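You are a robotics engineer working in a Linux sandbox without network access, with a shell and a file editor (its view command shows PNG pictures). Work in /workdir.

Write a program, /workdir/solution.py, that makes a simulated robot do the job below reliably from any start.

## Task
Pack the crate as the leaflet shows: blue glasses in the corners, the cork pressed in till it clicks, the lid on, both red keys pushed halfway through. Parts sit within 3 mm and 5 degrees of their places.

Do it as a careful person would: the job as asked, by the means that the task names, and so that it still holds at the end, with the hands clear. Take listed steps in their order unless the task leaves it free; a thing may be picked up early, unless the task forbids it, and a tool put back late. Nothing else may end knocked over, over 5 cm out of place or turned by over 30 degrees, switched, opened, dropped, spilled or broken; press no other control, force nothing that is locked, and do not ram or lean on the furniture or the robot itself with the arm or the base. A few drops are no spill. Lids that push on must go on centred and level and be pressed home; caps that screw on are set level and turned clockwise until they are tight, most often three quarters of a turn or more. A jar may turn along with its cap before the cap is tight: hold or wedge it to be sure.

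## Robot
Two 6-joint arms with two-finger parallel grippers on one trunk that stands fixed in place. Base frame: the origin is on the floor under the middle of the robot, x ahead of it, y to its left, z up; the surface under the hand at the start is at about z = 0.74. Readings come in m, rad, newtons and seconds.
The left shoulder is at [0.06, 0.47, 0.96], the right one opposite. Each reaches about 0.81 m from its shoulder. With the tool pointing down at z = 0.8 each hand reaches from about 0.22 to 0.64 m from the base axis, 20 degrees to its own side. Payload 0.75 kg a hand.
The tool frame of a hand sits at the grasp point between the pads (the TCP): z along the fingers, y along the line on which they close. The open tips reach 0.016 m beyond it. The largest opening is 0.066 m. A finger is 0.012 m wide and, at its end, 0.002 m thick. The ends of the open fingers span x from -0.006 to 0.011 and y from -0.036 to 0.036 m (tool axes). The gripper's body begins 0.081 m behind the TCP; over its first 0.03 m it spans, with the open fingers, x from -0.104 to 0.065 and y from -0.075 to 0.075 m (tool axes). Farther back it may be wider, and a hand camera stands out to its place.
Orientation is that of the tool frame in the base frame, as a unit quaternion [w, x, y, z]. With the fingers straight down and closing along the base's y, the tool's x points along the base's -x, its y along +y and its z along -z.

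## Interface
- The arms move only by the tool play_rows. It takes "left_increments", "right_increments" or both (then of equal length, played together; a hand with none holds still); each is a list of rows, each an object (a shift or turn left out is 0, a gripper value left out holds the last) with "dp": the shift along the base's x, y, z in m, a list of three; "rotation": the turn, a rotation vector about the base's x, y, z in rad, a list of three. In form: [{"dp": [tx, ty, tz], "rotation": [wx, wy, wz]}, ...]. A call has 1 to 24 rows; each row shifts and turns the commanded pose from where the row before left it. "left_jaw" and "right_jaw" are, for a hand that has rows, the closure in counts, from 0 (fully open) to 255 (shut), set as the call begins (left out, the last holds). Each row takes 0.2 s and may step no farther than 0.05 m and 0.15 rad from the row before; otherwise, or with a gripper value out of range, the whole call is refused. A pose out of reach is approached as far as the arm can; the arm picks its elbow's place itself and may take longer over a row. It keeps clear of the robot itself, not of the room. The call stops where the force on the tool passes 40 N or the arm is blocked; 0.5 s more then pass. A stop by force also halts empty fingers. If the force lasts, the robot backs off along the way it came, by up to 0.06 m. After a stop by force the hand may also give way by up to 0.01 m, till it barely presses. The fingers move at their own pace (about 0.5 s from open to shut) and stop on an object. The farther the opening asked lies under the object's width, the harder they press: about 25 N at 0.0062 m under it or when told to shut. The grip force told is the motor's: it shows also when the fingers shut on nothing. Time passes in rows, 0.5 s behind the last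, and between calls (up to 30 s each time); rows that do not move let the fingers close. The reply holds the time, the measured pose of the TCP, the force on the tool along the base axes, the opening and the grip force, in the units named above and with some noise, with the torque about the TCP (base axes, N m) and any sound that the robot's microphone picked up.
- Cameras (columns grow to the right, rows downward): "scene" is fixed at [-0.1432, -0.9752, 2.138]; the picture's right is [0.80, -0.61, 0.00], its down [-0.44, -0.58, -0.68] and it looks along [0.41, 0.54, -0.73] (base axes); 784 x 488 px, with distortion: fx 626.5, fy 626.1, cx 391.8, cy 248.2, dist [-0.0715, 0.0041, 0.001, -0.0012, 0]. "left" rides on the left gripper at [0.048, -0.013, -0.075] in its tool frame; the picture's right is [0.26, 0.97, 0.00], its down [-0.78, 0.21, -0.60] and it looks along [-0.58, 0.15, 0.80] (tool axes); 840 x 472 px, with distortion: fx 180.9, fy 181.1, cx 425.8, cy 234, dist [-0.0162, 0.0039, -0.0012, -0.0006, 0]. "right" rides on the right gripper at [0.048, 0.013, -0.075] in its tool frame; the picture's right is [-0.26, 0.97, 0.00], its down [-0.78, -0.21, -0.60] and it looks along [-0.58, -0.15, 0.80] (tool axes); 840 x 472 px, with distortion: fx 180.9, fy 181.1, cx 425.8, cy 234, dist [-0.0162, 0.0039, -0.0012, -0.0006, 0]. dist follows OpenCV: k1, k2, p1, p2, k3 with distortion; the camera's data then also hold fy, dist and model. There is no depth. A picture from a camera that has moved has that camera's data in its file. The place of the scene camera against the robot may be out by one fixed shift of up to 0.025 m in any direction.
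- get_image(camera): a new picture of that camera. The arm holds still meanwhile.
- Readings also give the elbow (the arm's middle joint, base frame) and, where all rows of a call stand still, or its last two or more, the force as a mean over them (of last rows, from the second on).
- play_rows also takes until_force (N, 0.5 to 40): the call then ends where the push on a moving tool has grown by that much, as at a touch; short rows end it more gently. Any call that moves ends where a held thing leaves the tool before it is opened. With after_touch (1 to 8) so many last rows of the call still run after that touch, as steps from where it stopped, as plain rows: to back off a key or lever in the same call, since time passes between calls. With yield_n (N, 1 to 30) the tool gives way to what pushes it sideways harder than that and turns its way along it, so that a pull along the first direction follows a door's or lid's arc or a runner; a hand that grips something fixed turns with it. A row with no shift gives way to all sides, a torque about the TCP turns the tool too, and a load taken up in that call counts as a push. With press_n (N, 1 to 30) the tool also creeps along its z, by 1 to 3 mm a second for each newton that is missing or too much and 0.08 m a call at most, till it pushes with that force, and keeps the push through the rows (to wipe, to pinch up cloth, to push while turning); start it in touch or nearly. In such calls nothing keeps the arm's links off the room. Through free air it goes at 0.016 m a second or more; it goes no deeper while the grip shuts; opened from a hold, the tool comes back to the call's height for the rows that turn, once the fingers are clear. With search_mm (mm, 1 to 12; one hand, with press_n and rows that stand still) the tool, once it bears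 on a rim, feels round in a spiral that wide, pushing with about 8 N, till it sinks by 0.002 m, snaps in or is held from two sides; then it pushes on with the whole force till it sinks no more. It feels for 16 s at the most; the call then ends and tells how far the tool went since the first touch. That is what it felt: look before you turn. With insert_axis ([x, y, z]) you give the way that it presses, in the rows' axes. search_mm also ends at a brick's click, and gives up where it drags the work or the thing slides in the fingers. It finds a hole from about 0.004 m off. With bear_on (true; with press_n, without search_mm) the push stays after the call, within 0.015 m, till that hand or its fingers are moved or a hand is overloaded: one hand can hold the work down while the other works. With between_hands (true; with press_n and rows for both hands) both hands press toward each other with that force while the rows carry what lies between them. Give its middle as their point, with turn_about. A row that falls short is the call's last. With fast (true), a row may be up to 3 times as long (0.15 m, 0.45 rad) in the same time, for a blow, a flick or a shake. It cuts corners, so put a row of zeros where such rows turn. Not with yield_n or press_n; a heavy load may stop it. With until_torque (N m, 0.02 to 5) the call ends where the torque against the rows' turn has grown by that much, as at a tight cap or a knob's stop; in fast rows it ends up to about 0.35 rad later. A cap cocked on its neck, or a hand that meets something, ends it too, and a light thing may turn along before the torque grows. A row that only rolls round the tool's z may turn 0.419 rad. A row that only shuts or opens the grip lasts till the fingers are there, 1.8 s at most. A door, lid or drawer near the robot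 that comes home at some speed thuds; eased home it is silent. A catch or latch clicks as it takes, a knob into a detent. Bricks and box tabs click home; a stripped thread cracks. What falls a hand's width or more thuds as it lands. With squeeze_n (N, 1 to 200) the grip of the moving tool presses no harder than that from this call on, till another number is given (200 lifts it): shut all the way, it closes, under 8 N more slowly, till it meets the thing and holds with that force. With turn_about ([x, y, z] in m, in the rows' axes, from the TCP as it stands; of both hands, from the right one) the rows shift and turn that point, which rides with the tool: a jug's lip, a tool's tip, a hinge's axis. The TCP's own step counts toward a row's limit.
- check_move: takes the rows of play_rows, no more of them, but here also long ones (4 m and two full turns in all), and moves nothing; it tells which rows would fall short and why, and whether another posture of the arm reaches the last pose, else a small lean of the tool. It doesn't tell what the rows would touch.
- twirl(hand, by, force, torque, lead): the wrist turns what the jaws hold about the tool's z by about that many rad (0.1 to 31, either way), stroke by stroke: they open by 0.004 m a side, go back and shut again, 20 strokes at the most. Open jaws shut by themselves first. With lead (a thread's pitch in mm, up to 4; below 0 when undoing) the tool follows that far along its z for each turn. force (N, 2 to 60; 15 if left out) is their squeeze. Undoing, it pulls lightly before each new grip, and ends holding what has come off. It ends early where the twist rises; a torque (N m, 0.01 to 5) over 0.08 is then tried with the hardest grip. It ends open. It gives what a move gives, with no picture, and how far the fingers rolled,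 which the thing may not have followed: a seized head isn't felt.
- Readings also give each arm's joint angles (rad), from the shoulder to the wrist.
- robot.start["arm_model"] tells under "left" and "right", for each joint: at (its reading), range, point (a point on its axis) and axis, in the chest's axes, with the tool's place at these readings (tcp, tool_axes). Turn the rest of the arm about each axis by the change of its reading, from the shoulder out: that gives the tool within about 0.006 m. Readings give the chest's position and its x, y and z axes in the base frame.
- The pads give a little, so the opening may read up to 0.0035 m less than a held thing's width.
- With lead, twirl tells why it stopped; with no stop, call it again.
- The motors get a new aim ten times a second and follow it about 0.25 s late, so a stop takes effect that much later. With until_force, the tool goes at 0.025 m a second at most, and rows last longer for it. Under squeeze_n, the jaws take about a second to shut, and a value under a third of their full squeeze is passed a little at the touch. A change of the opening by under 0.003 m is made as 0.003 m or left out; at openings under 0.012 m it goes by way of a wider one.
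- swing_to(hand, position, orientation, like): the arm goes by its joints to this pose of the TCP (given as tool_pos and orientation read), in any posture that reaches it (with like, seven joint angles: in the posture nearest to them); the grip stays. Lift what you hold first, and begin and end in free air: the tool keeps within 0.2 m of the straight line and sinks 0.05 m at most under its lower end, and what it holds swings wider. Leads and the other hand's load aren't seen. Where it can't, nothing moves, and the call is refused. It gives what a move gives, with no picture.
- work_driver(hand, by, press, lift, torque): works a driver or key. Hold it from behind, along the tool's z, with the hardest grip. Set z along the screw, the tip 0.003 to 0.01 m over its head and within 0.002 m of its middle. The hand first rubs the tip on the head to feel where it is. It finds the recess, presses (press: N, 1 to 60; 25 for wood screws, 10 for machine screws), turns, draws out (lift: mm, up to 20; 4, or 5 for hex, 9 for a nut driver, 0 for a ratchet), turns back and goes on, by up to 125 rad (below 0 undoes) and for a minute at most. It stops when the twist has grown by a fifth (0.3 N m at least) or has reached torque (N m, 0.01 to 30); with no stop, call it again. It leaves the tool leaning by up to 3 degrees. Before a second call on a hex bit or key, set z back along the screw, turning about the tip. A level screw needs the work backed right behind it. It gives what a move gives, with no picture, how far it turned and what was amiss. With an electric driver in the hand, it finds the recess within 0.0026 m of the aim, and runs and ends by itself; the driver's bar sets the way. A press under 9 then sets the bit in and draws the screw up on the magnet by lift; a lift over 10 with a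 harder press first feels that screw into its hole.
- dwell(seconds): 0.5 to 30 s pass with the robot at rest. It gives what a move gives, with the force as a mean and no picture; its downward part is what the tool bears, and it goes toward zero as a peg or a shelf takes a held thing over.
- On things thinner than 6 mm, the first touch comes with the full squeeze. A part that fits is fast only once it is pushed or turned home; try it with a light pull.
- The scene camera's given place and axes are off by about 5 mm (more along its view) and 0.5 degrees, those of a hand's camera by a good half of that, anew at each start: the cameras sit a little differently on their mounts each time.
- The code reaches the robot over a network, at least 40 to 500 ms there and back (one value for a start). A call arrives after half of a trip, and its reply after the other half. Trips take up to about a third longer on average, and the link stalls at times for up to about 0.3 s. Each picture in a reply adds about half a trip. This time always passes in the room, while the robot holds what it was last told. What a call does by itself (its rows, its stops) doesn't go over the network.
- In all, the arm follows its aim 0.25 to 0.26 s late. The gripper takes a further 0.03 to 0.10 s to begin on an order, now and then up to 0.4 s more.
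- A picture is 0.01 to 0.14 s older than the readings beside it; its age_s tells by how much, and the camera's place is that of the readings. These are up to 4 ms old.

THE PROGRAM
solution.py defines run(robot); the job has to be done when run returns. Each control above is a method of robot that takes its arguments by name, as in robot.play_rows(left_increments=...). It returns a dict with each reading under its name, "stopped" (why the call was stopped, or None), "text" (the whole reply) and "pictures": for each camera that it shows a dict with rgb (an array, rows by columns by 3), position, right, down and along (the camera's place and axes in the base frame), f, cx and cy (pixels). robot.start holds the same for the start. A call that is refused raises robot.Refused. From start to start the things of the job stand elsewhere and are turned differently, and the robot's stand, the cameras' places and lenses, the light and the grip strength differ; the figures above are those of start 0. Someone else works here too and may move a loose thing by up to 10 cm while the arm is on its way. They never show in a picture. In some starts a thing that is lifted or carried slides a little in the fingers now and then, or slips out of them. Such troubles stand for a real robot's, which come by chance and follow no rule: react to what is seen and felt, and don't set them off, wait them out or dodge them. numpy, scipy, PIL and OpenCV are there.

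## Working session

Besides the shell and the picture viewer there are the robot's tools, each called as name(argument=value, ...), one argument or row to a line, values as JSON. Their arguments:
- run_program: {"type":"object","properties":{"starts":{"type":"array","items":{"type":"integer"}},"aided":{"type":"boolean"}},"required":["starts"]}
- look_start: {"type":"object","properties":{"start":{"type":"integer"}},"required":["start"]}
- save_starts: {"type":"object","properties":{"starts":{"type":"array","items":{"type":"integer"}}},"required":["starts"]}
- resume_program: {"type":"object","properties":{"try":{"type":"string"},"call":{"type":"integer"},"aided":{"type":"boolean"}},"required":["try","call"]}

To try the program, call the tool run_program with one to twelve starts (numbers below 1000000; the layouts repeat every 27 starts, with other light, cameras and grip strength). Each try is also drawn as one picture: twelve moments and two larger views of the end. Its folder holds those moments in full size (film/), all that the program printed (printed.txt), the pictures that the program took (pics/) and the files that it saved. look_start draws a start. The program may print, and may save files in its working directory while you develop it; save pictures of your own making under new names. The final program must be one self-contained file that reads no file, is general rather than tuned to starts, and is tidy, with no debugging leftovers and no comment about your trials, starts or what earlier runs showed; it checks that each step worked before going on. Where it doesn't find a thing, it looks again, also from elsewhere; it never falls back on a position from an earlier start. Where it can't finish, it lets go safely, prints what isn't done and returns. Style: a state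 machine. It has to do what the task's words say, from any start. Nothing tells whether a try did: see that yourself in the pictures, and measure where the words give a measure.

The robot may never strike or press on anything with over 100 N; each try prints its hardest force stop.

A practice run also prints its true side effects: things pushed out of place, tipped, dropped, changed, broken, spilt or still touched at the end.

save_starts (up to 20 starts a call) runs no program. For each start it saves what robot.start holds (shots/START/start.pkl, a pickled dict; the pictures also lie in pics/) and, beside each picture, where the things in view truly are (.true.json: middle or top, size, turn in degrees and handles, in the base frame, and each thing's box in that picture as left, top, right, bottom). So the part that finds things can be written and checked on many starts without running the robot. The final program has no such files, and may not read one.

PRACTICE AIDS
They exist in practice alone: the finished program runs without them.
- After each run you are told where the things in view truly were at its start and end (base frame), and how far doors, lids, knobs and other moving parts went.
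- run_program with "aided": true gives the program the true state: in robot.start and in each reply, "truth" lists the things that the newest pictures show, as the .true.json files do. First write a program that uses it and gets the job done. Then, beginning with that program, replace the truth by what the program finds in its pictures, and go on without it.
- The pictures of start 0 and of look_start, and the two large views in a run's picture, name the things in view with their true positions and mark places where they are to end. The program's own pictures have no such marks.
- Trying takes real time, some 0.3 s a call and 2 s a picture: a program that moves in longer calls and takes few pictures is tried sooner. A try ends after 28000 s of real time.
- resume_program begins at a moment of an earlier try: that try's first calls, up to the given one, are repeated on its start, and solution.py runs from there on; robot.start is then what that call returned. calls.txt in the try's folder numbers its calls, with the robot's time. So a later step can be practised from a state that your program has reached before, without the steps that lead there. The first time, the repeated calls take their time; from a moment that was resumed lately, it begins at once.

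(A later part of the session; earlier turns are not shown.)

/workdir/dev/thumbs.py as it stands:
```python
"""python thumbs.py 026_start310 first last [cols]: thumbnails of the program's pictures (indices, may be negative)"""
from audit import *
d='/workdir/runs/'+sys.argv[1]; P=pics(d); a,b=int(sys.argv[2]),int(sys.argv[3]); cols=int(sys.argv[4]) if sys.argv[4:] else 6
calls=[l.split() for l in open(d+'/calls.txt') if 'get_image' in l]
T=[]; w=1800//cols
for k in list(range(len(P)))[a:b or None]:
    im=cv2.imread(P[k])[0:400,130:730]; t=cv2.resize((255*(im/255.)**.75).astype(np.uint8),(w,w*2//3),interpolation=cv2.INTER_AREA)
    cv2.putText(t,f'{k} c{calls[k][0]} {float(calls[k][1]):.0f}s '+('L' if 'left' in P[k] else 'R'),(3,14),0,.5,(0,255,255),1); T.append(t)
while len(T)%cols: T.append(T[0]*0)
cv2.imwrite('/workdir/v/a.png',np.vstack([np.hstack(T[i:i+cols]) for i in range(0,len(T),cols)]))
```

run_program(
  starts=[331,332,333,334,335,336,337,338,339,340,341],
)

```text
start 331: the program ran to its end; ended at 1340 s after 764 calls; force stops 0; side effects: none; picture: runs/038_start331/film.png
truly, at the start (base frame, m): plywood crate middle [0.507, -0.027, 0.798], turned -95.0 degrees; crate lid middle [0.703, -0.342, 0.757], turned -86.0 degrees; card divider middle [0.528, 0.21, 0.769], turned -90.0 degrees; card divider middle [0.562, 0.21, 0.769], turned -90.0 degrees; card divider middle [0.596, 0.21, 0.769], turned -90.0 degrees; card divider middle [0.63, 0.21, 0.769], turned -90.0 degrees; green flask middle [0.52, 0.339, 0.773], turned -83.0 degrees; red lid key middle [0.327, 0.081, 0.748], turned 123.0 degrees; red lid key middle [0.691, 0.355, 0.748], turned -1.0 degrees; blue cordial glass middle [0.531, -0.222, 0.779], turned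 94.0 degrees; blue cordial glass middle [0.535, -0.288, 0.779], turned 94.0 degrees; blue cordial glass middle [0.54, -0.353, 0.779], turned 94.0 degrees; blue cordial glass middle [0.544, -0.419, 0.779], turned 94.0 degrees; orange cordial glass middle [0.465, -0.226, 0.779], turned 94.0 degrees; orange cordial glass middle [0.47, -0.292, 0.779], turned 94.0 degrees; orange cordial glass middle [0.474, -0.358, 0.779], turned 94.0 degrees
truly, at the end (base frame, m): plywood crate middle [0.318, -0.004, 0.798], turned -91.0 degrees; crate lid middle [0.318, -0.003, 0.839], turned -91.0 degrees; card divider middle [0.318, -0.031, 0.769], turned -1.0 degrees; red lid key middle [0.317, -0.097, 0.838], turned -91.0 degrees; red lid key middle [0.319, 0.092, 0.838], turned 89.0 degrees; teal t-shirt middle [0.503, 0.489, 0.772], its own corners (two of the hem, then the upper outer ends) [[0.424, 0.485, 0.741], [0.496, 0.493, 0.741], [0.552, 0.391, 0.741], [0.448, 0.566, 0.741]], the middle of its top edge [0.587, 0.467, 0.745], 20% lying open; striped cloth middle [0.477, -0.615, 0.761], its own corners [[0.583, -0.601, 0.753], [0.55, -0.693, 0.741], [0.472, -0.666, 0.788], [0.414, -0.519, 0.741]], 25% lying open; glass tray middle [0.505, -0.323, 0.746], turned -86.0 degrees; divider stand middle [0.535, 0.211, 0.751], turned -90.0 degrees
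trouble: the orange glass is not where it was
trouble: the orange glass is not where it was

start 332: the program ran to its end; ended at 1100 s after 649 calls; force stops 0; side effects: none; picture: runs/038_start332/film.png
truly, at the start (base frame, m): plywood crate middle [0.464, 0.066, 0.798], turned -92.0 degrees; crate lid middle [0.714, -0.23, 0.757], turned -79.0 degrees; card divider middle [0.532, 0.297, 0.769], turned -92.0 degrees; card divider middle [0.566, 0.296, 0.769], turned -92.0 degrees; card divider middle [0.6, 0.296, 0.769], turned -92.0 degrees; card divider middle [0.634, 0.295, 0.769], turned -92.0 degrees; green flask middle [0.423, 0.391, 0.773], turned 162.0 degrees; red lid key middle [0.361, 0.302, 0.748], turned 149.0 degrees; red lid key middle [0.392, 0.212, 0.748], turned 141.0 degrees; blue cordial glass middle [0.537, -0.132, 0.779], turned 84.0 degrees; blue cordial glass middle [0.531, -0.197, 0.779], turned 84.0 degrees; blue cordial glass middle [0.524, -0.263, 0.779], turned 84.0 degrees; blue cordial glass middle [0.517, -0.329, 0.779], turned 84.0 degrees; orange cordial glass middle [0.472, -0.125, 0.779], turned 84.0 degrees; orange cordial glass middle [0.465, -0.191, 0.779], turned 84.0 degrees; orange cordial glass middle [0.458, -0.256, 0.779], turned 84.0 degrees
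truly, at the end (base frame, m): plywood crate middle [0.312, 0.006, 0.798], turned -89.0 degrees; crate lid middle [0.311, 0.007, 0.839], turned -89.0 degrees; red lid key middle [0.313, -0.087, 0.838], turned -89.0 degrees; red lid key middle [0.311, 0.1, 0.838], turned -89.0 degrees; striped cloth middle [0.477, -0.515, 0.761], its own corners [[0.583, -0.501, 0.753], [0.55, -0.593, 0.741], [0.472, -0.566, 0.788], [0.414, -0.419, 0.741]], 25% lying open; teal t-shirt middle [0.503, 0.589, 0.772], its own corners (two of the hem, then the upper outer ends) [[0.424, 0.585, 0.741], [0.496, 0.593, 0.741], [0.552, 0.491, 0.741], [0.448, 0.666, 0.741]], the middle of its top edge [0.587, 0.566, 0.745], 20% lying open; divider stand middle [0.539, 0.297, 0.751], turned -92.0 degrees; glass tray middle [0.494, -0.227, 0.746], turned -96.0 degrees

start 333: the program ran to its end; ended at 1184 s after 634 calls; force stops 0; side effects: none; picture: runs/038_start333/film.png
truly, at the start (base frame, m): plywood crate middle [0.494, 0.046, 0.798], turned -91.0 degrees; crate lid middle [0.723, -0.243, 0.757], turned -81.0 degrees; card divider middle [0.528, 0.31, 0.769], turned -90.0 degrees; card divider middle [0.562, 0.31, 0.769], turned -90.0 degrees; card divider middle [0.596, 0.31, 0.769], turned -90.0 degrees; card divider middle [0.63, 0.31, 0.769], turned -90.0 degrees; green flask middle [0.288, 0.342, 0.769], turned -144.0 degrees; red lid key middle [0.513, 0.187, 0.753], turned -44.0 degrees; red lid key middle [0.35, 0.186, 0.748], turned 57.0 degrees; blue cordial glass middle [0.548, -0.117, 0.779], turned 87.0 degrees; blue cordial glass middle [0.544, -0.183, 0.779], turned 87.0 degrees; blue cordial glass middle [0.54, -0.249, 0.779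], turned 87.0 degrees; blue cordial glass middle [0.536, -0.315, 0.779], turned 87.0 degrees; orange cordial glass middle [0.482, -0.113, 0.779], turned 87.0 degrees; orange cordial glass middle [0.478, -0.179, 0.779], turned 87.0 degrees; orange cordial glass middle [0.474, -0.245, 0.779], turned 87.0 degrees
truly, at the end (base frame, m): plywood crate middle [0.315, 0.004, 0.798], turned -89.0 degrees; crate lid middle [0.315, 0.004, 0.839], turned -89.0 degrees; card divider middle [0.316, -0.023, 0.769], turned 1.0 degrees; red lid key middle [0.314, 0.099, 0.838], turned 91.0 degrees; red lid key middle [0.317, -0.09, 0.838], turned 91.0 degrees; blue cordial glass middle [0.371, -0.049, 0.783], turned -93.0 degrees; striped cloth middle [0.477, -0.515, 0.761], its own corners [[0.583, -0.501, 0.753], [0.55, -0.593, 0.741], [0.472, -0.566, 0.788], [0.414, -0.419, 0.741]], 25% lying open; teal t-shirt middle [0.503, 0.589, 0.772], its own corners (two of the hem, then the upper outer ends) [[0.424, 0.585, 0.741], [0.496, 0.593, 0.741], [0.552, 0.491, 0.741], [0.448, 0.666, 0.741]], the middle of its top edge [0.587, 0.566, 0.745], 20% lying open; divider stand middle [0.535, 0.31, 0.751], turned -90.0 degrees; glass tray middle [0.509, -0.214, 0.746], turned -93.0 degrees

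start 334: the program ran to its end; ended at 1580 s after 809 calls; force stops 0; side effects: none; picture: runs/038_start334/film.png
truly, at the start (base frame, m): plywood crate middle [0.516, -0.056, 0.798], turned -87.0 degrees; crate lid middle [0.762, -0.309, 0.757], turned -93.0 degrees; card divider middle [0.561, 0.202, 0.769], turned -89.0 degrees; card divider middle [0.595, 0.203, 0.769], turned -89.0 degrees; card divider middle [0.629, 0.204, 0.769], turned -89.0 degrees; card divider middle [0.663, 0.204, 0.769], turned -89.0 degrees; green flask middle [0.468, 0.29, 0.777], turned -169.0 degrees; red lid key middle [0.591, 0.073, 0.746], turned 151.0 degrees; red lid key middle [0.649, 0.361, 0.748], turned 12.0 degrees; blue cordial glass middle [0.588, -0.231, 0.779], turned 90.0 degrees; blue cordial glass middle [0.588, -0.297, 0.779], turned 90.0 degrees; blue cordial glass middle [0.588, -0.363, 0.779], turned 90.0 degrees; blue cordial glass middle [0.588, -0.429, 0.779], turned 90.0 degrees; orange cordial glass middle [0.522, -0.231, 0.779], turned 90.0 degrees; orange cordial glass middle [0.522, -0.297, 0.779], turned 90.0 degrees; orange cordial glass middle [0.522, -0.363, 0.779], turned 90.0 degrees
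truly, at the end (base frame, m): plywood crate middle [0.316, -0.001, 0.798], turned -90.0 degrees; crate lid middle [0.316, -0.002, 0.839], turned -91.0 degrees; card divider middle [0.316, -0.029, 0.769], turned 0.0 degrees; red lid key middle [0.316, 0.092, 0.838], turned 90.0 degrees; red lid key middle [0.316, -0.096, 0.838], turned -91.0 degrees; blue cordial glass middle [0.262, 0.056, 0.783], turned 89.0 degrees; blue cordial glass middle [0.371, -0.057, 0.783], turned -135.0 degrees; teal t-shirt middle [0.553, 0.489, 0.772], its own corners (two of the hem, then the upper outer ends) [[0.474, 0.485, 0.741], [0.546, 0.493, 0.741], [0.602, 0.391, 0.741], [0.498, 0.566, 0.741]], the middle of its top edge [0.637, 0.466, 0.745], 20% lying open; striped cloth middle [0.527, -0.615, 0.761], its own corners [[0.633, -0.601, 0.753], [0.6, -0.693, 0.741], [0.522, -0.666, 0.788], [0.464, -0.519, 0.741]], 25% lying open; glass tray middle [0.555, -0.33, 0.746], turned -90.0 degrees; divider stand middle [0.552, 0.214, 0.751], turned -89.0 degrees
trouble: the right arm was stopped: stopped in row 8 (right hand): the held thing left the tool; the commanded pose is now the measured one
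trouble: the right arm was stopped: stopped in row 10 (right hand): the held thing left the tool; the commanded pose is now the measured one

start 335: the program ran to its end; ended at 1440 s after 641 calls; force stops 0; side effects: none; picture: runs/038_start335/film.png
truly, at the start (base frame, m): plywood crate middle [0.503, 0.035, 0.798], turned -90.0 degrees; crate lid middle [0.707, -0.219, 0.757], turned -82.0 degrees; card divider middle [0.536, 0.308, 0.769], turned -90.0 degrees; card divider middle [0.57, 0.309, 0.769], turned -90.0 degrees; card divider middle [0.604, 0.309, 0.769], turned -90.0 degrees; card divider middle [0.638, 0.309, 0.769], turned -90.0 degrees; green flask middle [0.358, 0.333, 0.769], turned 123.0 degrees; red lid key middle [0.313, 0.204, 0.748], turned -144.0 degrees; red lid key middle [0.377, 0.085, 0.748], turned -96.0 degrees; blue cordial glass middle [0.538, -0.131, 0.779], turned 90.0 degrees; blue cordial glass middle [0.538, -0.197, 0.779], turned 90.0 degrees; blue cordial glass middle [0.538, -0.263, 0.779], turned 90.0 degrees; blue cordial glass middle [0.538, -0.329, 0.779], turned 90.0 degrees; orange cordial glass middle [0.472, -0.131, 0.779], turned 90.0 degrees; orange cordial glass middle [0.472, -0.197, 0.779], turned 90.0 degrees; orange cordial glass middle [0.472, -0.263, 0.779], turned 90.0 degrees
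truly, at the end (base frame, m): plywood crate middle [0.312, 0.006, 0.798], turned -89.0 degrees; crate lid middle [0.312, 0.007, 0.839], turned -89.0 degrees; red lid key middle [0.314, -0.089, 0.838], turned -89.0 degrees; red lid key middle [0.312, 0.102, 0.838], turned -89.0 degrees; striped cloth middle [0.477, -0.515, 0.761], its own corners [[0.583, -0.501, 0.753], [0.55, -0.593, 0.741], [0.472, -0.566, 0.788], [0.414, -0.419, 0.741]], 25% lying open; teal t-shirt middle [0.503, 0.589, 0.772], its own corners (two of the hem, then the upper outer ends) [[0.424, 0.585, 0.741], [0.496, 0.593, 0.741], [0.552, 0.491, 0.741], [0.448, 0.666, 0.741]], the middle of its top edge [0.587, 0.566, 0.745], 20% lying open; divider stand middle [0.542, 0.309, 0.751], turned -90.0 degrees; glass tray middle [0.505, -0.23, 0.746], turned -90.0 degrees

start 336: the program ran to its end; ended at 1333 s after 768 calls; force stops 0; side effects: none; picture: runs/038_start336/film.png
truly, at the start (base frame, m): plywood crate middle [0.464, 0.073, 0.798], turned -89.0 degrees; crate lid middle [0.729, -0.173, 0.757], turned -112.0 degrees; card divider middle [0.533, 0.369, 0.769], turned -95.0 degrees; card divider middle [0.567, 0.366, 0.769], turned -95.0 degrees; card divider middle [0.6, 0.364, 0.769], turned -95.0 degrees; card divider middle [0.634, 0.361, 0.769], turned -95.0 degrees; green flask middle [0.432, 0.485, 0.773], turned 68.0 degrees; red lid key middle [0.607, 0.088, 0.748], turned -53.0 degrees; red lid key middle [0.426, 0.324, 0.753], turned -150.0 degrees; blue cordial glass middle [0.542, -0.091, 0.779], turned 87.0 degrees; blue cordial glass middle [0.538, -0.157, 0.779], turned 87.0 degrees; blue cordial glass middle [0.535, -0.223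, 0.779], turned 87.0 degrees; blue cordial glass middle [0.531, -0.289, 0.779], turned 87.0 degrees; orange cordial glass middle [0.476, -0.087, 0.779], turned 87.0 degrees; orange cordial glass middle [0.472, -0.153, 0.779], turned 87.0 degrees; orange cordial glass middle [0.469, -0.219, 0.779], turned 87.0 degrees
truly, at the end (base frame, m): plywood crate middle [0.326, -0.036, 0.798], turned -88.0 degrees; crate lid middle [0.326, -0.036, 0.839], turned -88.0 degrees; red lid key middle [0.33, -0.13, 0.838], turned -88.0 degrees; red lid key middle [0.322, 0.058, 0.838], turned 92.0 degrees; blue cordial glass middle [0.379, 0.022, 0.783], turned 134.0 degrees; blue cordial glass middle [0.268, 0.019, 0.783], turned -107.0 degrees; blue cordial glass middle [0.383, -0.091, 0.783], turned -91.0 degrees; striped cloth middle [0.477, -0.465, 0.761], its own corners [[0.583, -0.451, 0.753], [0.55, -0.543, 0.741], [0.472, -0.516, 0.788], [0.414, -0.369, 0.741]], 25% lying open; divider stand middle [0.544, 0.368, 0.751], turned -95.0 degrees; teal t-shirt middle [0.503, 0.639, 0.772], its own corners (two of the hem, then the upper outer ends) [[0.424, 0.635, 0.741], [0.496, 0.643, 0.741], [0.552, 0.541, 0.741], [0.448, 0.716, 0.741]], the middle of its top edge [0.587, 0.616, 0.745], 20% lying open; glass tray middle [0.504, -0.188, 0.746], turned -93.0 degrees
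trouble: the crate is not where it was
trouble: the key does not go in

start 337: the program ran to its end; ended at 1507 s after 769 calls; force stops 0; side effects: none; picture: runs/038_start337/film.png
truly, at the start (base frame, m): plywood crate middle [0.54, 0.0, 0.798], turned -90.0 degrees; crate lid middle [0.747, -0.293, 0.757], turned -91.0 degrees; card divider middle [0.571, 0.259, 0.769], turned -91.0 degrees; card divider middle [0.605, 0.259, 0.769], turned -91.0 degrees; card divider middle [0.639, 0.258, 0.769], turned -91.0 degrees; card divider middle [0.673, 0.257, 0.769], turned -91.0 degrees; green flask middle [0.486, 0.39, 0.773], turned 133.0 degrees; red lid key middle [0.663, 0.083, 0.748], turned 72.0 degrees; red lid key middle [0.378, 0.118, 0.748], turned 110.0 degrees; blue cordial glass middle [0.585, -0.174, 0.779], turned 90.0 degrees; blue cordial glass middle [0.586, -0.24, 0.779], turned 90.0 degrees; blue cordial glass middle [0.586, -0.306, 0.779], turned 90.0 degrees; blue cordial glass middle [0.587, -0.372, 0.779], turned 90.0 degrees; orange cordial glass middle [0.519, -0.175, 0.779], turned 90.0 degrees; orange cordial glass middle [0.52, -0.241, 0.779], turned 90.0 degrees; orange cordial glass middle [0.52, -0.307, 0.779], turned 90.0 degrees
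truly, at the end (base frame, m): plywood crate middle [0.316, 0.004, 0.798], turned -90.0 degrees; crate lid middle [0.316, 0.004, 0.839], turned -90.0 degrees; card divider middle [0.315, -0.024, 0.769], turned 0.0 degrees; red lid key middle [0.316, 0.098, 0.838], turned 90.0 degrees; red lid key middle [0.316, -0.091, 0.838], turned 89.0 degrees; blue cordial glass middle [0.37, -0.052, 0.783], turned 175.0 degrees; teal t-shirt middle [0.553, 0.54, 0.772], its own corners (two of the hem, then the upper outer ends) [[0.474, 0.535, 0.741], [0.546, 0.543, 0.741], [0.602, 0.441, 0.741], [0.498, 0.616, 0.741]], the middle of its top edge [0.637, 0.517, 0.745], 20% lying open; striped cloth middle [0.527, -0.565, 0.761], its own corners [[0.633, -0.551, 0.753], [0.6, -0.643, 0.741], [0.522, -0.616, 0.788], [0.464, -0.469, 0.741]], 25% lying open; glass tray middle [0.553, -0.274, 0.746], turned -90.0 degrees; divider stand middle [0.584, 0.259, 0.751], turned -91.0 degrees
trouble: the left arm was stopped: stopped in row 7 (left hand): the held thing left the tool; the commanded pose is now the measured one

start 338: the program ran to its end; ended at 1252 s after 694 calls; force stops 0; side effects: none; picture: runs/038_start338/film.png
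truly, at the start (base frame, m): plywood crate middle [0.477, 0.065, 0.798], turned -90.0 degrees; crate lid middle [0.714, -0.23, 0.757], turned -95.0 degrees; card divider middle [0.527, 0.303, 0.769], turned -90.0 degrees; card divider middle [0.561, 0.303, 0.769], turned -90.0 degrees; card divider middle [0.595, 0.303, 0.769], turned -90.0 degrees; card divider middle [0.629, 0.303, 0.769], turned -90.0 degrees; green flask middle [0.416, 0.465, 0.769], turned 172.0 degrees; red lid key middle [0.655, 0.064, 0.748], turned -90.0 degrees; red lid key middle [0.439, 0.236, 0.756], turned -132.0 degrees; blue cordial glass middle [0.528, -0.126, 0.779], turned 95.0 degrees; blue cordial glass middle [0.534, -0.192, 0.779], turned 95.0 degrees; blue cordial glass middle [0.54, -0.258, 0.779], turned 95.0 degrees; blue cordial glass middle [0.547, -0.323, 0.779], turned 95.0 degrees; orange cordial glass middle [0.463, -0.132, 0.779], turned 95.0 degrees; orange cordial glass middle [0.469, -0.198, 0.779], turned 95.0 degrees; orange cordial glass middle [0.475, -0.264, 0.779], turned 95.0 degrees
truly, at the end (base frame, m):

start 339: the program ran to its end; ended at 1174 s after 662 calls; force stops 0; side effects: none; picture: runs/038_start339/film.png
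truly, at the start (base frame, m): plywood crate middle [0.471, 0.059, 0.798], turned -84.0 degrees; crate lid middle [0.706, -0.258, 0.757], turned -82.0 degrees; card divider middle [0.528, 0.31, 0.769], turned -90.0 degrees; card divider middle [0.562, 0.31, 0.769], turned -90.0 degrees; card divider middle [0.596, 0.31, 0.769], turned -90.0 degrees; card divider middle [0.63, 0.31, 0.769], turned -90.0 degrees; green flask middle [0.333, 0.376, 0.769], turned 167.0 degrees; red lid key middle [0.318, 0.282, 0.748], turned 20.0 degrees; red lid key middle [0.627, 0.123, 0.748], turned 32.0 degrees; blue cordial glass middle [0.538, -0.149, 0.779], turned 90.0 degrees; blue cordial glass middle [0.539, -0.215, 0.779], turned 90.0 degrees; blue cordial glass middle [0.539, -0.281, 0.779], turned 90.0 degrees; blue cordial glass middle [0.539, -0.347, 0.779], turned 90.0 degrees; orange cordial glass middle [0.472, -0.149, 0.779], turned 90.0 degrees; orange cordial glass middle [0.473, -0.215, 0.779], turned 90.0 degrees; orange cordial glass middle [0.473, -0.281, 0.779], turned 90.0 degrees
truly, at the end (base frame, m): plywood crate middle [0.316, -0.002, 0.798], turned -90.0 degrees; crate lid middle [0.315, -0.001, 0.839], turned -90.0 degrees; card divider middle [0.315, -0.03, 0.769], turned 0.0 degrees; red lid key middle [0.316, -0.096, 0.838], turned 89.0 degrees; red lid key middle [0.317, 0.093, 0.838], turned 90.0 degrees; striped cloth middle [0.477, -0.515, 0.761], its own corners [[0.583, -0.501, 0.753], [0.55, -0.593, 0.741], [0.472, -0.566, 0.788], [0.414, -0.419, 0.741]], 25% lying open; teal t-shirt middle [0.503, 0.589, 0.772], its own corners (two of the hem, then the upper outer ends) [[0.424, 0.585, 0.741], [0.496, 0.593, 0.741], [0.552, 0.491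, 0.741], [0.448, 0.666, 0.741]], the middle of its top edge [0.587, 0.566, 0.745], 20% lying open; divider stand middle [0.531, 0.311, 0.751], turned -90.0 degrees; glass tray middle [0.506, -0.248, 0.746], turned -90.0 degrees

start 340: the program ran to its end; ended at 1223 s after 652 calls; force stops 0; side effects: none; picture: runs/038_start340/film.png
truly, at the start (base frame, m): plywood crate middle [0.491, 0.115, 0.798], turned -90.0 degrees; crate lid middle [0.72, -0.183, 0.757], turned -92.0 degrees; card divider middle [0.534, 0.362, 0.769], turned -84.0 degrees; card divider middle [0.568, 0.366, 0.769], turned -84.0 degrees; card divider middle [0.602, 0.369, 0.769], turned -84.0 degrees; card divider middle [0.636, 0.372, 0.769], turned -84.0 degrees; green flask middle [0.419, 0.474, 0.773], turned -51.0 degrees; red lid key middle [0.327, 0.254, 0.748], turned -68.0 degrees; red lid key middle [0.635, 0.081, 0.748], turned -125.0 degrees; blue cordial glass middle [0.538, -0.081, 0.779], turned 90.0 degrees; blue cordial glass middle [0.538, -0.147, 0.779], turned 90.0 degrees; blue cordial glass middle [0.538, -0.213, 0.779], turned 90.0 degrees; blue cordial glass middle [0.538, -0.279, 0.779], turned 90.0 degrees; orange cordial glass middle [0.472, -0.081, 0.779], turned 90.0 degrees; orange cordial glass middle [0.472, -0.147, 0.779], turned 90.0 degrees; orange cordial glass middle [0.472, -0.213, 0.779], turned 90.0 degrees
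truly, at the end (base frame, m): plywood crate middle [0.309, -0.001, 0.798], turned -90.0 degrees; crate lid middle [0.308, -0.001, 0.839], turned -90.0 degrees; red lid key middle [0.31, -0.096, 0.838], turned -90.0 degrees; red lid key middle [0.308, 0.093, 0.838], turned -90.0 degrees; striped cloth middle [0.477, -0.465, 0.761], its own corners [[0.583, -0.451, 0.753], [0.55, -0.543, 0.741], [0.472, -0.516, 0.788], [0.414, -0.369, 0.741]], 25% lying open; divider stand middle [0.547, 0.364, 0.751], turned -85.0 degrees; teal t-shirt middle [0.503, 0.639, 0.772], its own corners (two of the hem, then the upper outer ends) [[0.424, 0.635, 0.741], [0.496, 0.643, 0.741], [0.552, 0.541, 0.741], [0.448, 0.716, 0.741]], the middle of its top edge [0.587, 0.616, 0.745], 20% lying open; glass tray middle [0.505, -0.18, 0.746], turned -90.0 degrees

start 341: the program ran to its end; ended at 1254 s after 680 calls; force stops 0; side effects: none; picture: runs/038_start341/film.png
truly, at the start (base frame, m): plywood crate middle [0.463, 0.062, 0.798], turned -100.0 degrees; crate lid middle [0.728, -0.25, 0.757], turned -105.0 degrees; card divider middle [0.528, 0.31, 0.769], turned -90.0 degrees; card divider middle [0.562, 0.31, 0.769], turned -90.0 degrees; card divider middle [0.596, 0.31, 0.769], turned -90.0 degrees; card divider middle [0.63, 0.31, 0.769], turned -90.0 degrees; green flask middle [0.274, 0.323, 0.769], turned 144.0 degrees; red lid key middle [0.389, 0.255, 0.748], turned -172.0 degrees; red lid key middle [0.607, 0.176, 0.746], turned 151.0 degrees; blue cordial glass middle [0.543, -0.148, 0.779], turned 87.0 degrees; blue cordial glass middle [0.54, -0.214, 0.779], turned 87.0 degrees; blue cordial glass middle [0.537, -0.28, 0.779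], turned 87.0 degrees; blue cordial glass middle [0.534, -0.346, 0.779], turned 87.0 degrees; orange cordial glass middle [0.477, -0.145, 0.779], turned 87.0 degrees; orange cordial glass middle [0.474, -0.211, 0.779], turned 87.0 degrees; orange cordial glass middle [0.471, -0.277, 0.779], turned 87.0 degrees
truly, at the end (base frame, m): plywood crate middle [0.325, -0.004, 0.798], turned -90.0 degrees; crate lid middle [0.325, -0.003, 0.839], turned -90.0 degrees; card divider middle [0.324, -0.031, 0.769], turned 0.0 degrees; red lid key middle [0.325, -0.098, 0.838], turned -90.0 degrees; red lid key middle [0.325, 0.09, 0.838], turned 90.0 degrees; blue cordial glass middle [0.38, -0.059, 0.783], turned -93.0 degrees; striped cloth middle [0.477, -0.515, 0.761], its own corners [[0.583, -0.501, 0.753], [0.55, -0.593, 0.741], [0.472, -0.566, 0.788], [0.414, -0.419, 0.741]], 25% lying open; teal t-shirt middle [0.503, 0.589, 0.772], its own corners (two of the hem, then the upper outer ends) [[0.424, 0.585, 0.741], [0.496, 0.593, 0.741], [0.552, 0.491, 0.741], [0.448, 0.666, 0.741]], the middle of its top edge [0.587, 0.567, 0.745], 20% lying open; divider stand middle [0.538, 0.31, 0.751], turned -90.0 degrees; glass tray middle [0.505, -0.245, 0.746], turned -93.0 degrees
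trouble: the orange glass is not where it was
```

```bash
cd /workdir && cmp solution.py bak/solution_ctx14_a.py && echo same; for s in 331 332 333 334 335 336 337 338 339 340 341; do echo "$s: $(cat runs/038_start$s/printed.txt 2>/dev/null | cut -c1-70 | tr '\n' '|')"; done; python dev/audit.py 038; cp v/a.png v/b.png; python dev/thumbs.py 038_start338 -54 0 9
```

```text
same
331: trouble: the orange glass is not where it was|trouble: the orange glass is not where it was|
332: 
333: 
334: trouble: the right arm was stopped: stopped in row 8 (right hand): the|trouble: the right arm was stopped: stopped in row 10 (right hand): th|
335: 
336: trouble: the crate is not where it was|trouble: the key does not go in|
337: trouble: the left arm was stopped: stopped in row 7 (left hand): the h|
338: 
339: 
340: 
341: trouble: the orange glass is not where it was|
```

View /workdir/v/b.png

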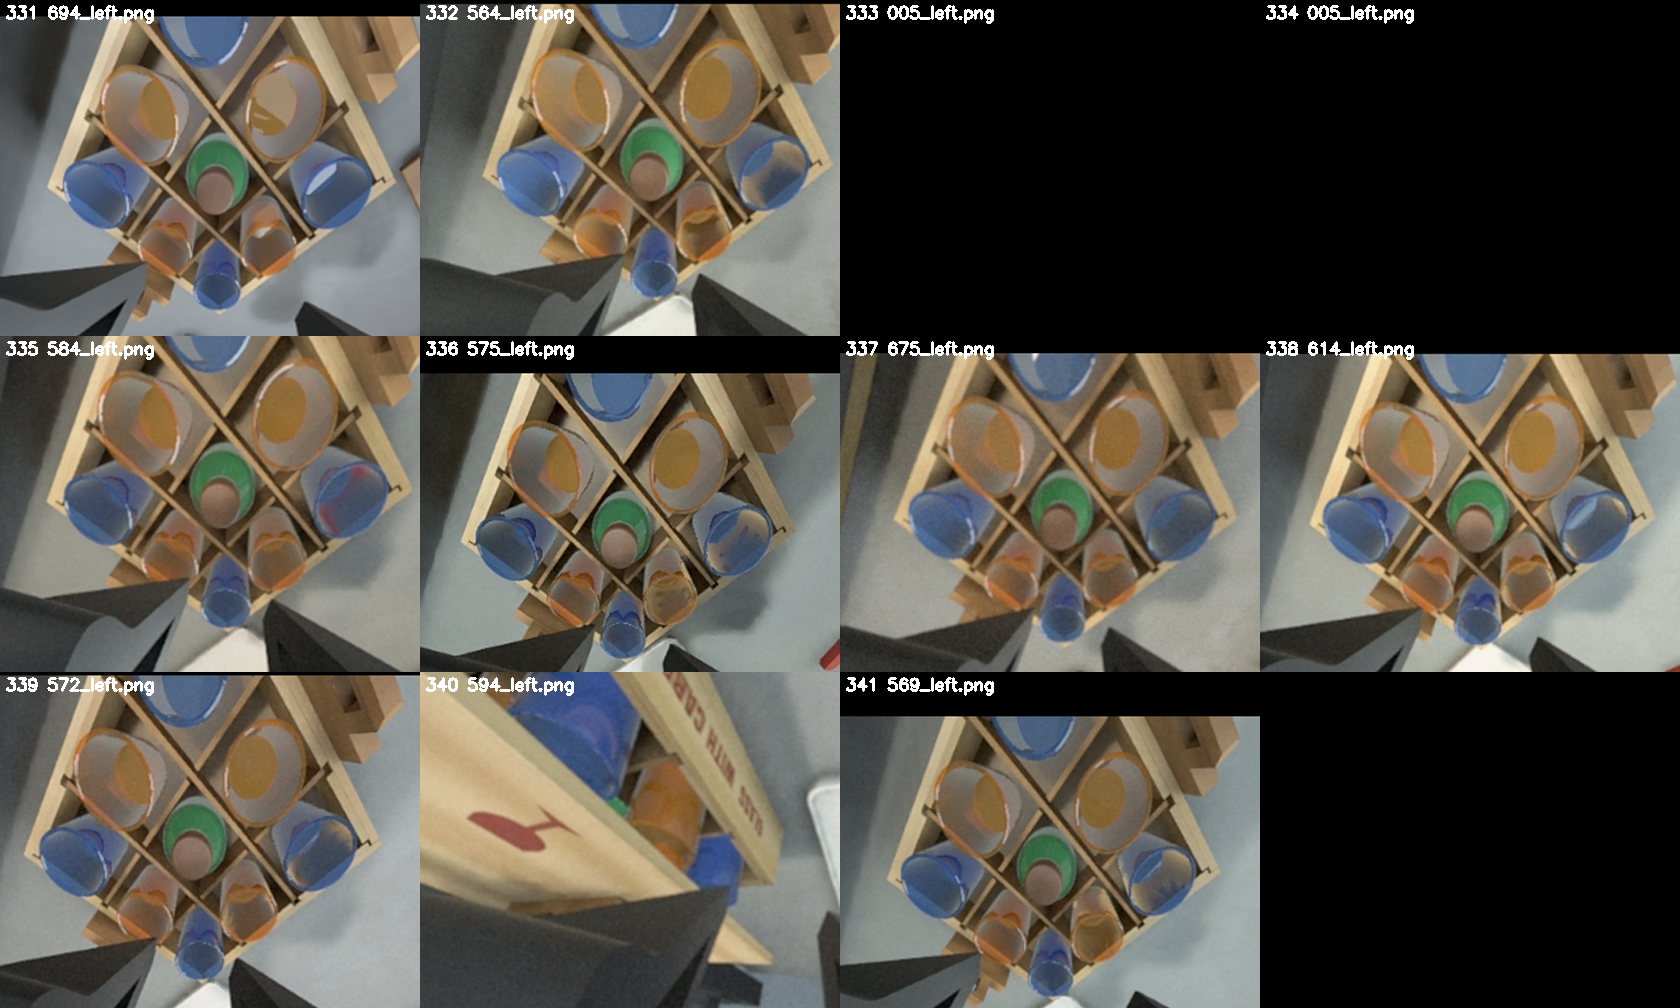

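View /workdir/v/a.png

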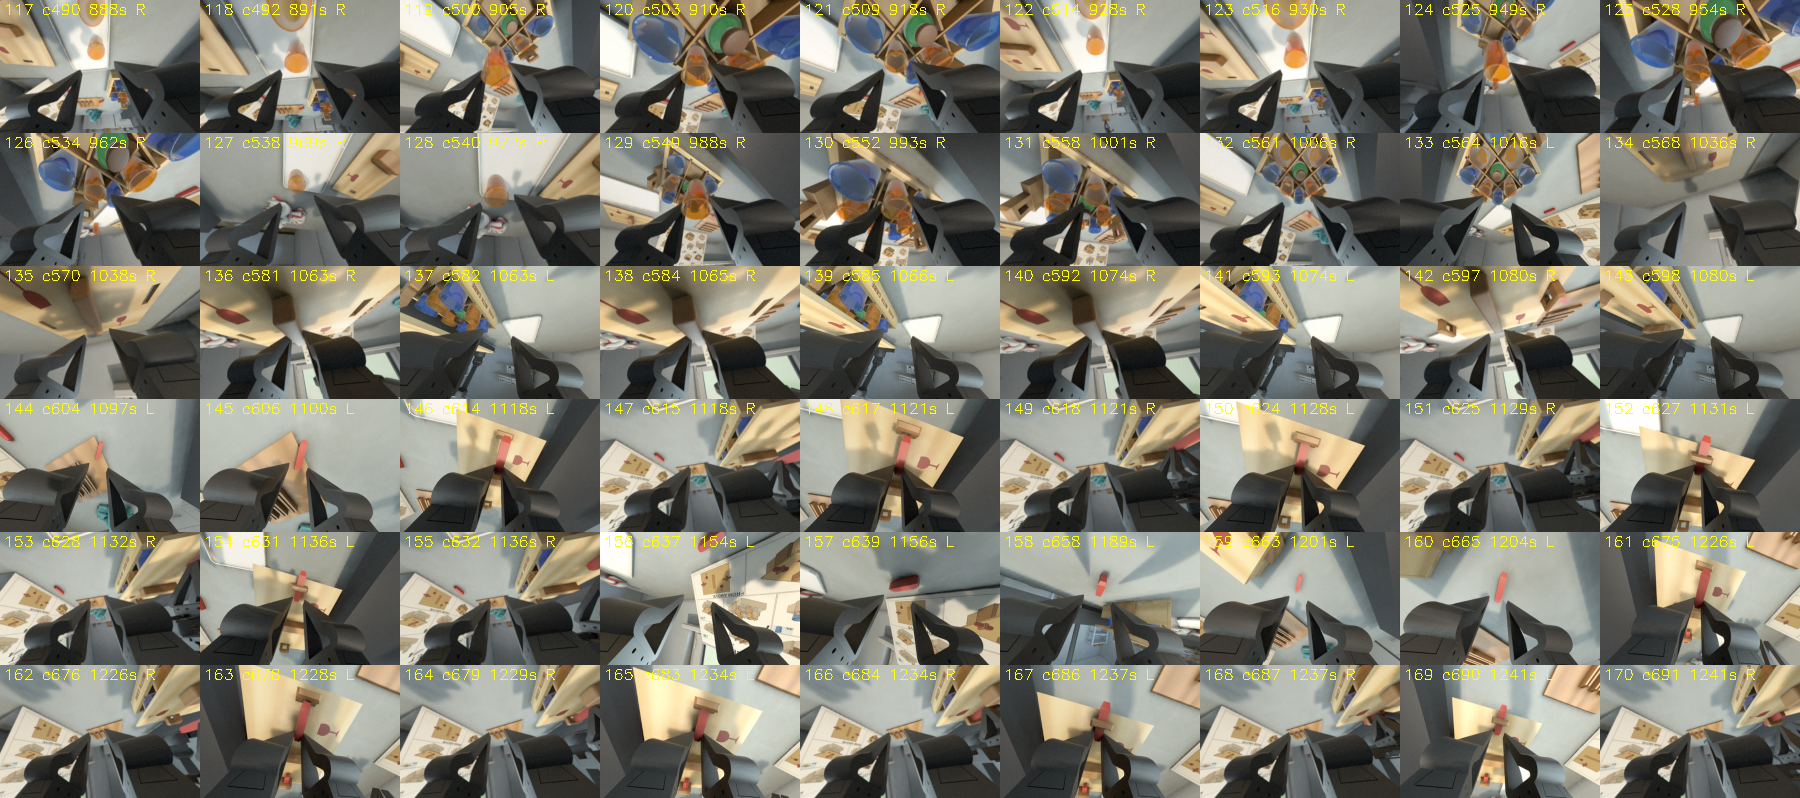

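```bash
cd /workdir && cat dev/thumbs.py; head -3 runs/038_start336/calls.txt | cut -c1-200; for s in 334 336 337; do echo == $s; grep -n -i "left the tool\|stopped\|thud" runs/038_start$s/calls.txt | cut -c1-200 | head; done; ls runs/038_start338 runs/038_start338/film; cat dev/slips.py | head -30
```

```text
"""python thumbs.py 026_start310 first last [cols]: thumbnails of the program's pictures (indices, may be negative)"""
from audit import *
d='/workdir/runs/'+sys.argv[1]; P=pics(d); a,b=int(sys.argv[2]),int(sys.argv[3]); cols=int(sys.argv[4]) if sys.argv[4:] else 6
calls=[l.split() for l in open(d+'/calls.txt') if 'get_image' in l]
T=[]; w=1800//cols
for k in list(range(len(P)))[a:b or None]:
    im=cv2.imread(P[k])[0:400,130:730]; t=cv2.resize((255*(im/255.)**.75).astype(np.uint8),(w,w*2//3),interpolation=cv2.INTER_AREA)
    cv2.putText(t,f'{k} c{calls[k][0]} {float(calls[k][1]):.0f}s '+('L' if 'left' in P[k] else 'R'),(3,14),0,.5,(0,255,255),1); T.append(t)
while len(T)%cols: T.append(T[0]*0)
cv2.imwrite('/workdir/v/a.png',np.vstack([np.hstack(T[i:i+cols]) for i in range(0,len(T),cols)]))
1 1.7 s swing_to
2 3.5 s swing_to
3 6.8 s play_rows
== 334
== 336
== 337
runs/038_start338:
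calls.txt
film
film.png
pics
printed.txt
solution.py

runs/038_start338/film:
00_0s.png
01_43s.png
02_114s.png
03_148s.png
04_212s.png
05_305s.png
06_427s.png
07_590s.png
08_811s.png
09_949s.png
10_1113s.png
11_1252s.png
import glob,re
seen=set()
for p in sorted(glob.glob('/workdir/runs/*/log.txt')):
    L=open(p).read().split('\n'); last=None; shut=None
    if any('INJECT' in l for l in L): inj=True
    for i,l in enumerate(L):
        if ' take ' in l: last=l
        if ' shut ' in l: shut=l
        if 'left the tool' in l or 'has slipped' in l:
            nxt=[x for x in L[i+1:i+40] if 'found' in x or ' take ' in x][:1]
            m=re.search(r'row (\d+)',l)
            print(p.split('/')[3],'|',(last or '')[19:60].split('[')[0],'| calls after shut',int(l.split()[0])-int(shut.split()[0]) if shut else None,'row',m and m.group(1),'|',(nxt[0][14:100] if nxt else ''))
```

View /workdir/runs/038_start338/film.png

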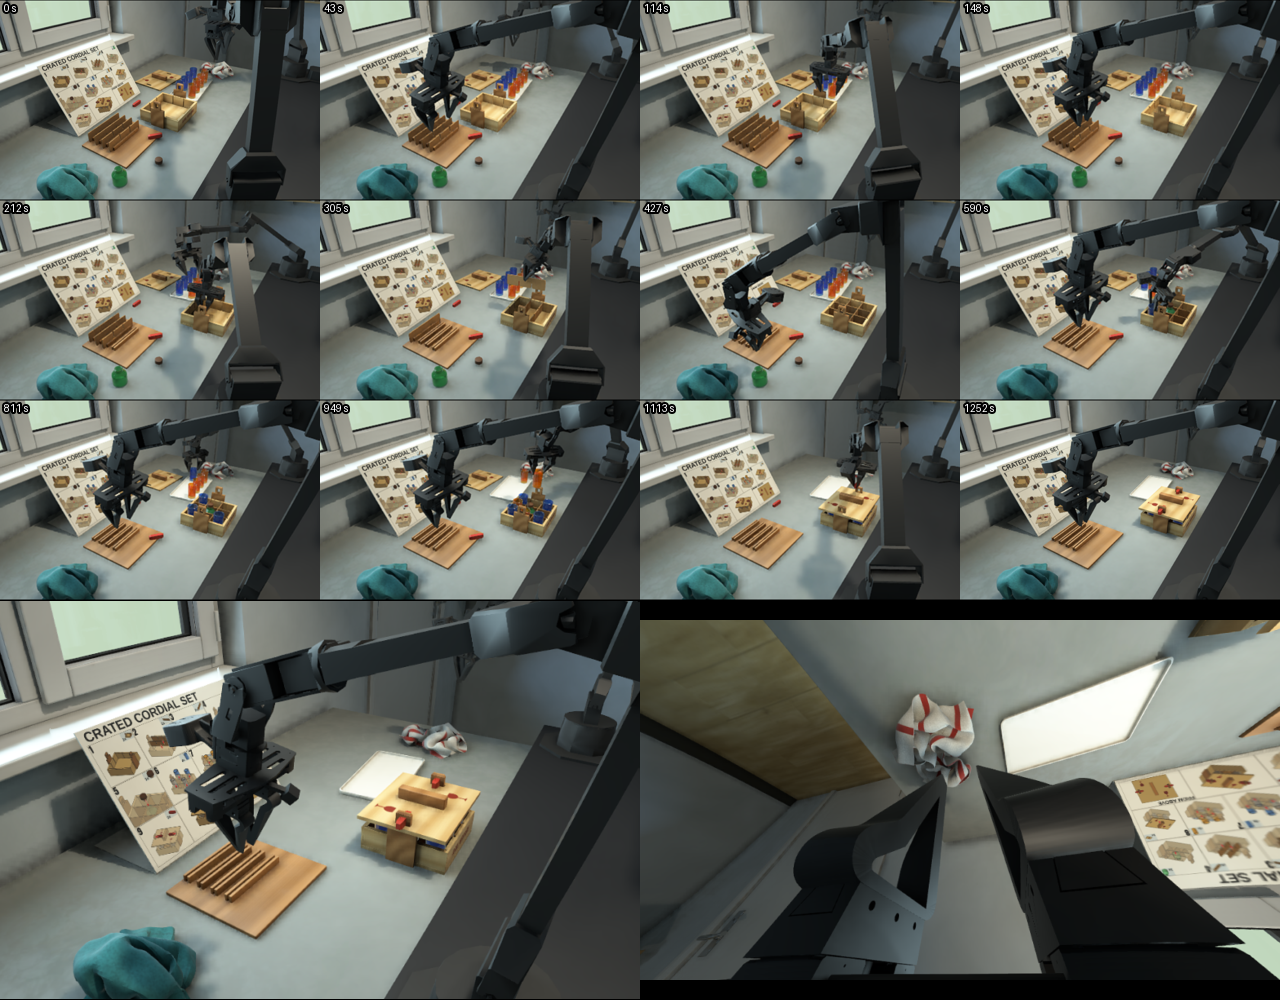

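```bash
cd /workdir && python dev/thumbs.py 038_start336 -63 0 9 && cp v/a.png v/b.png && python dev/thumbs.py 038_start334 -117 -36 9
```

```text
(no output)
```

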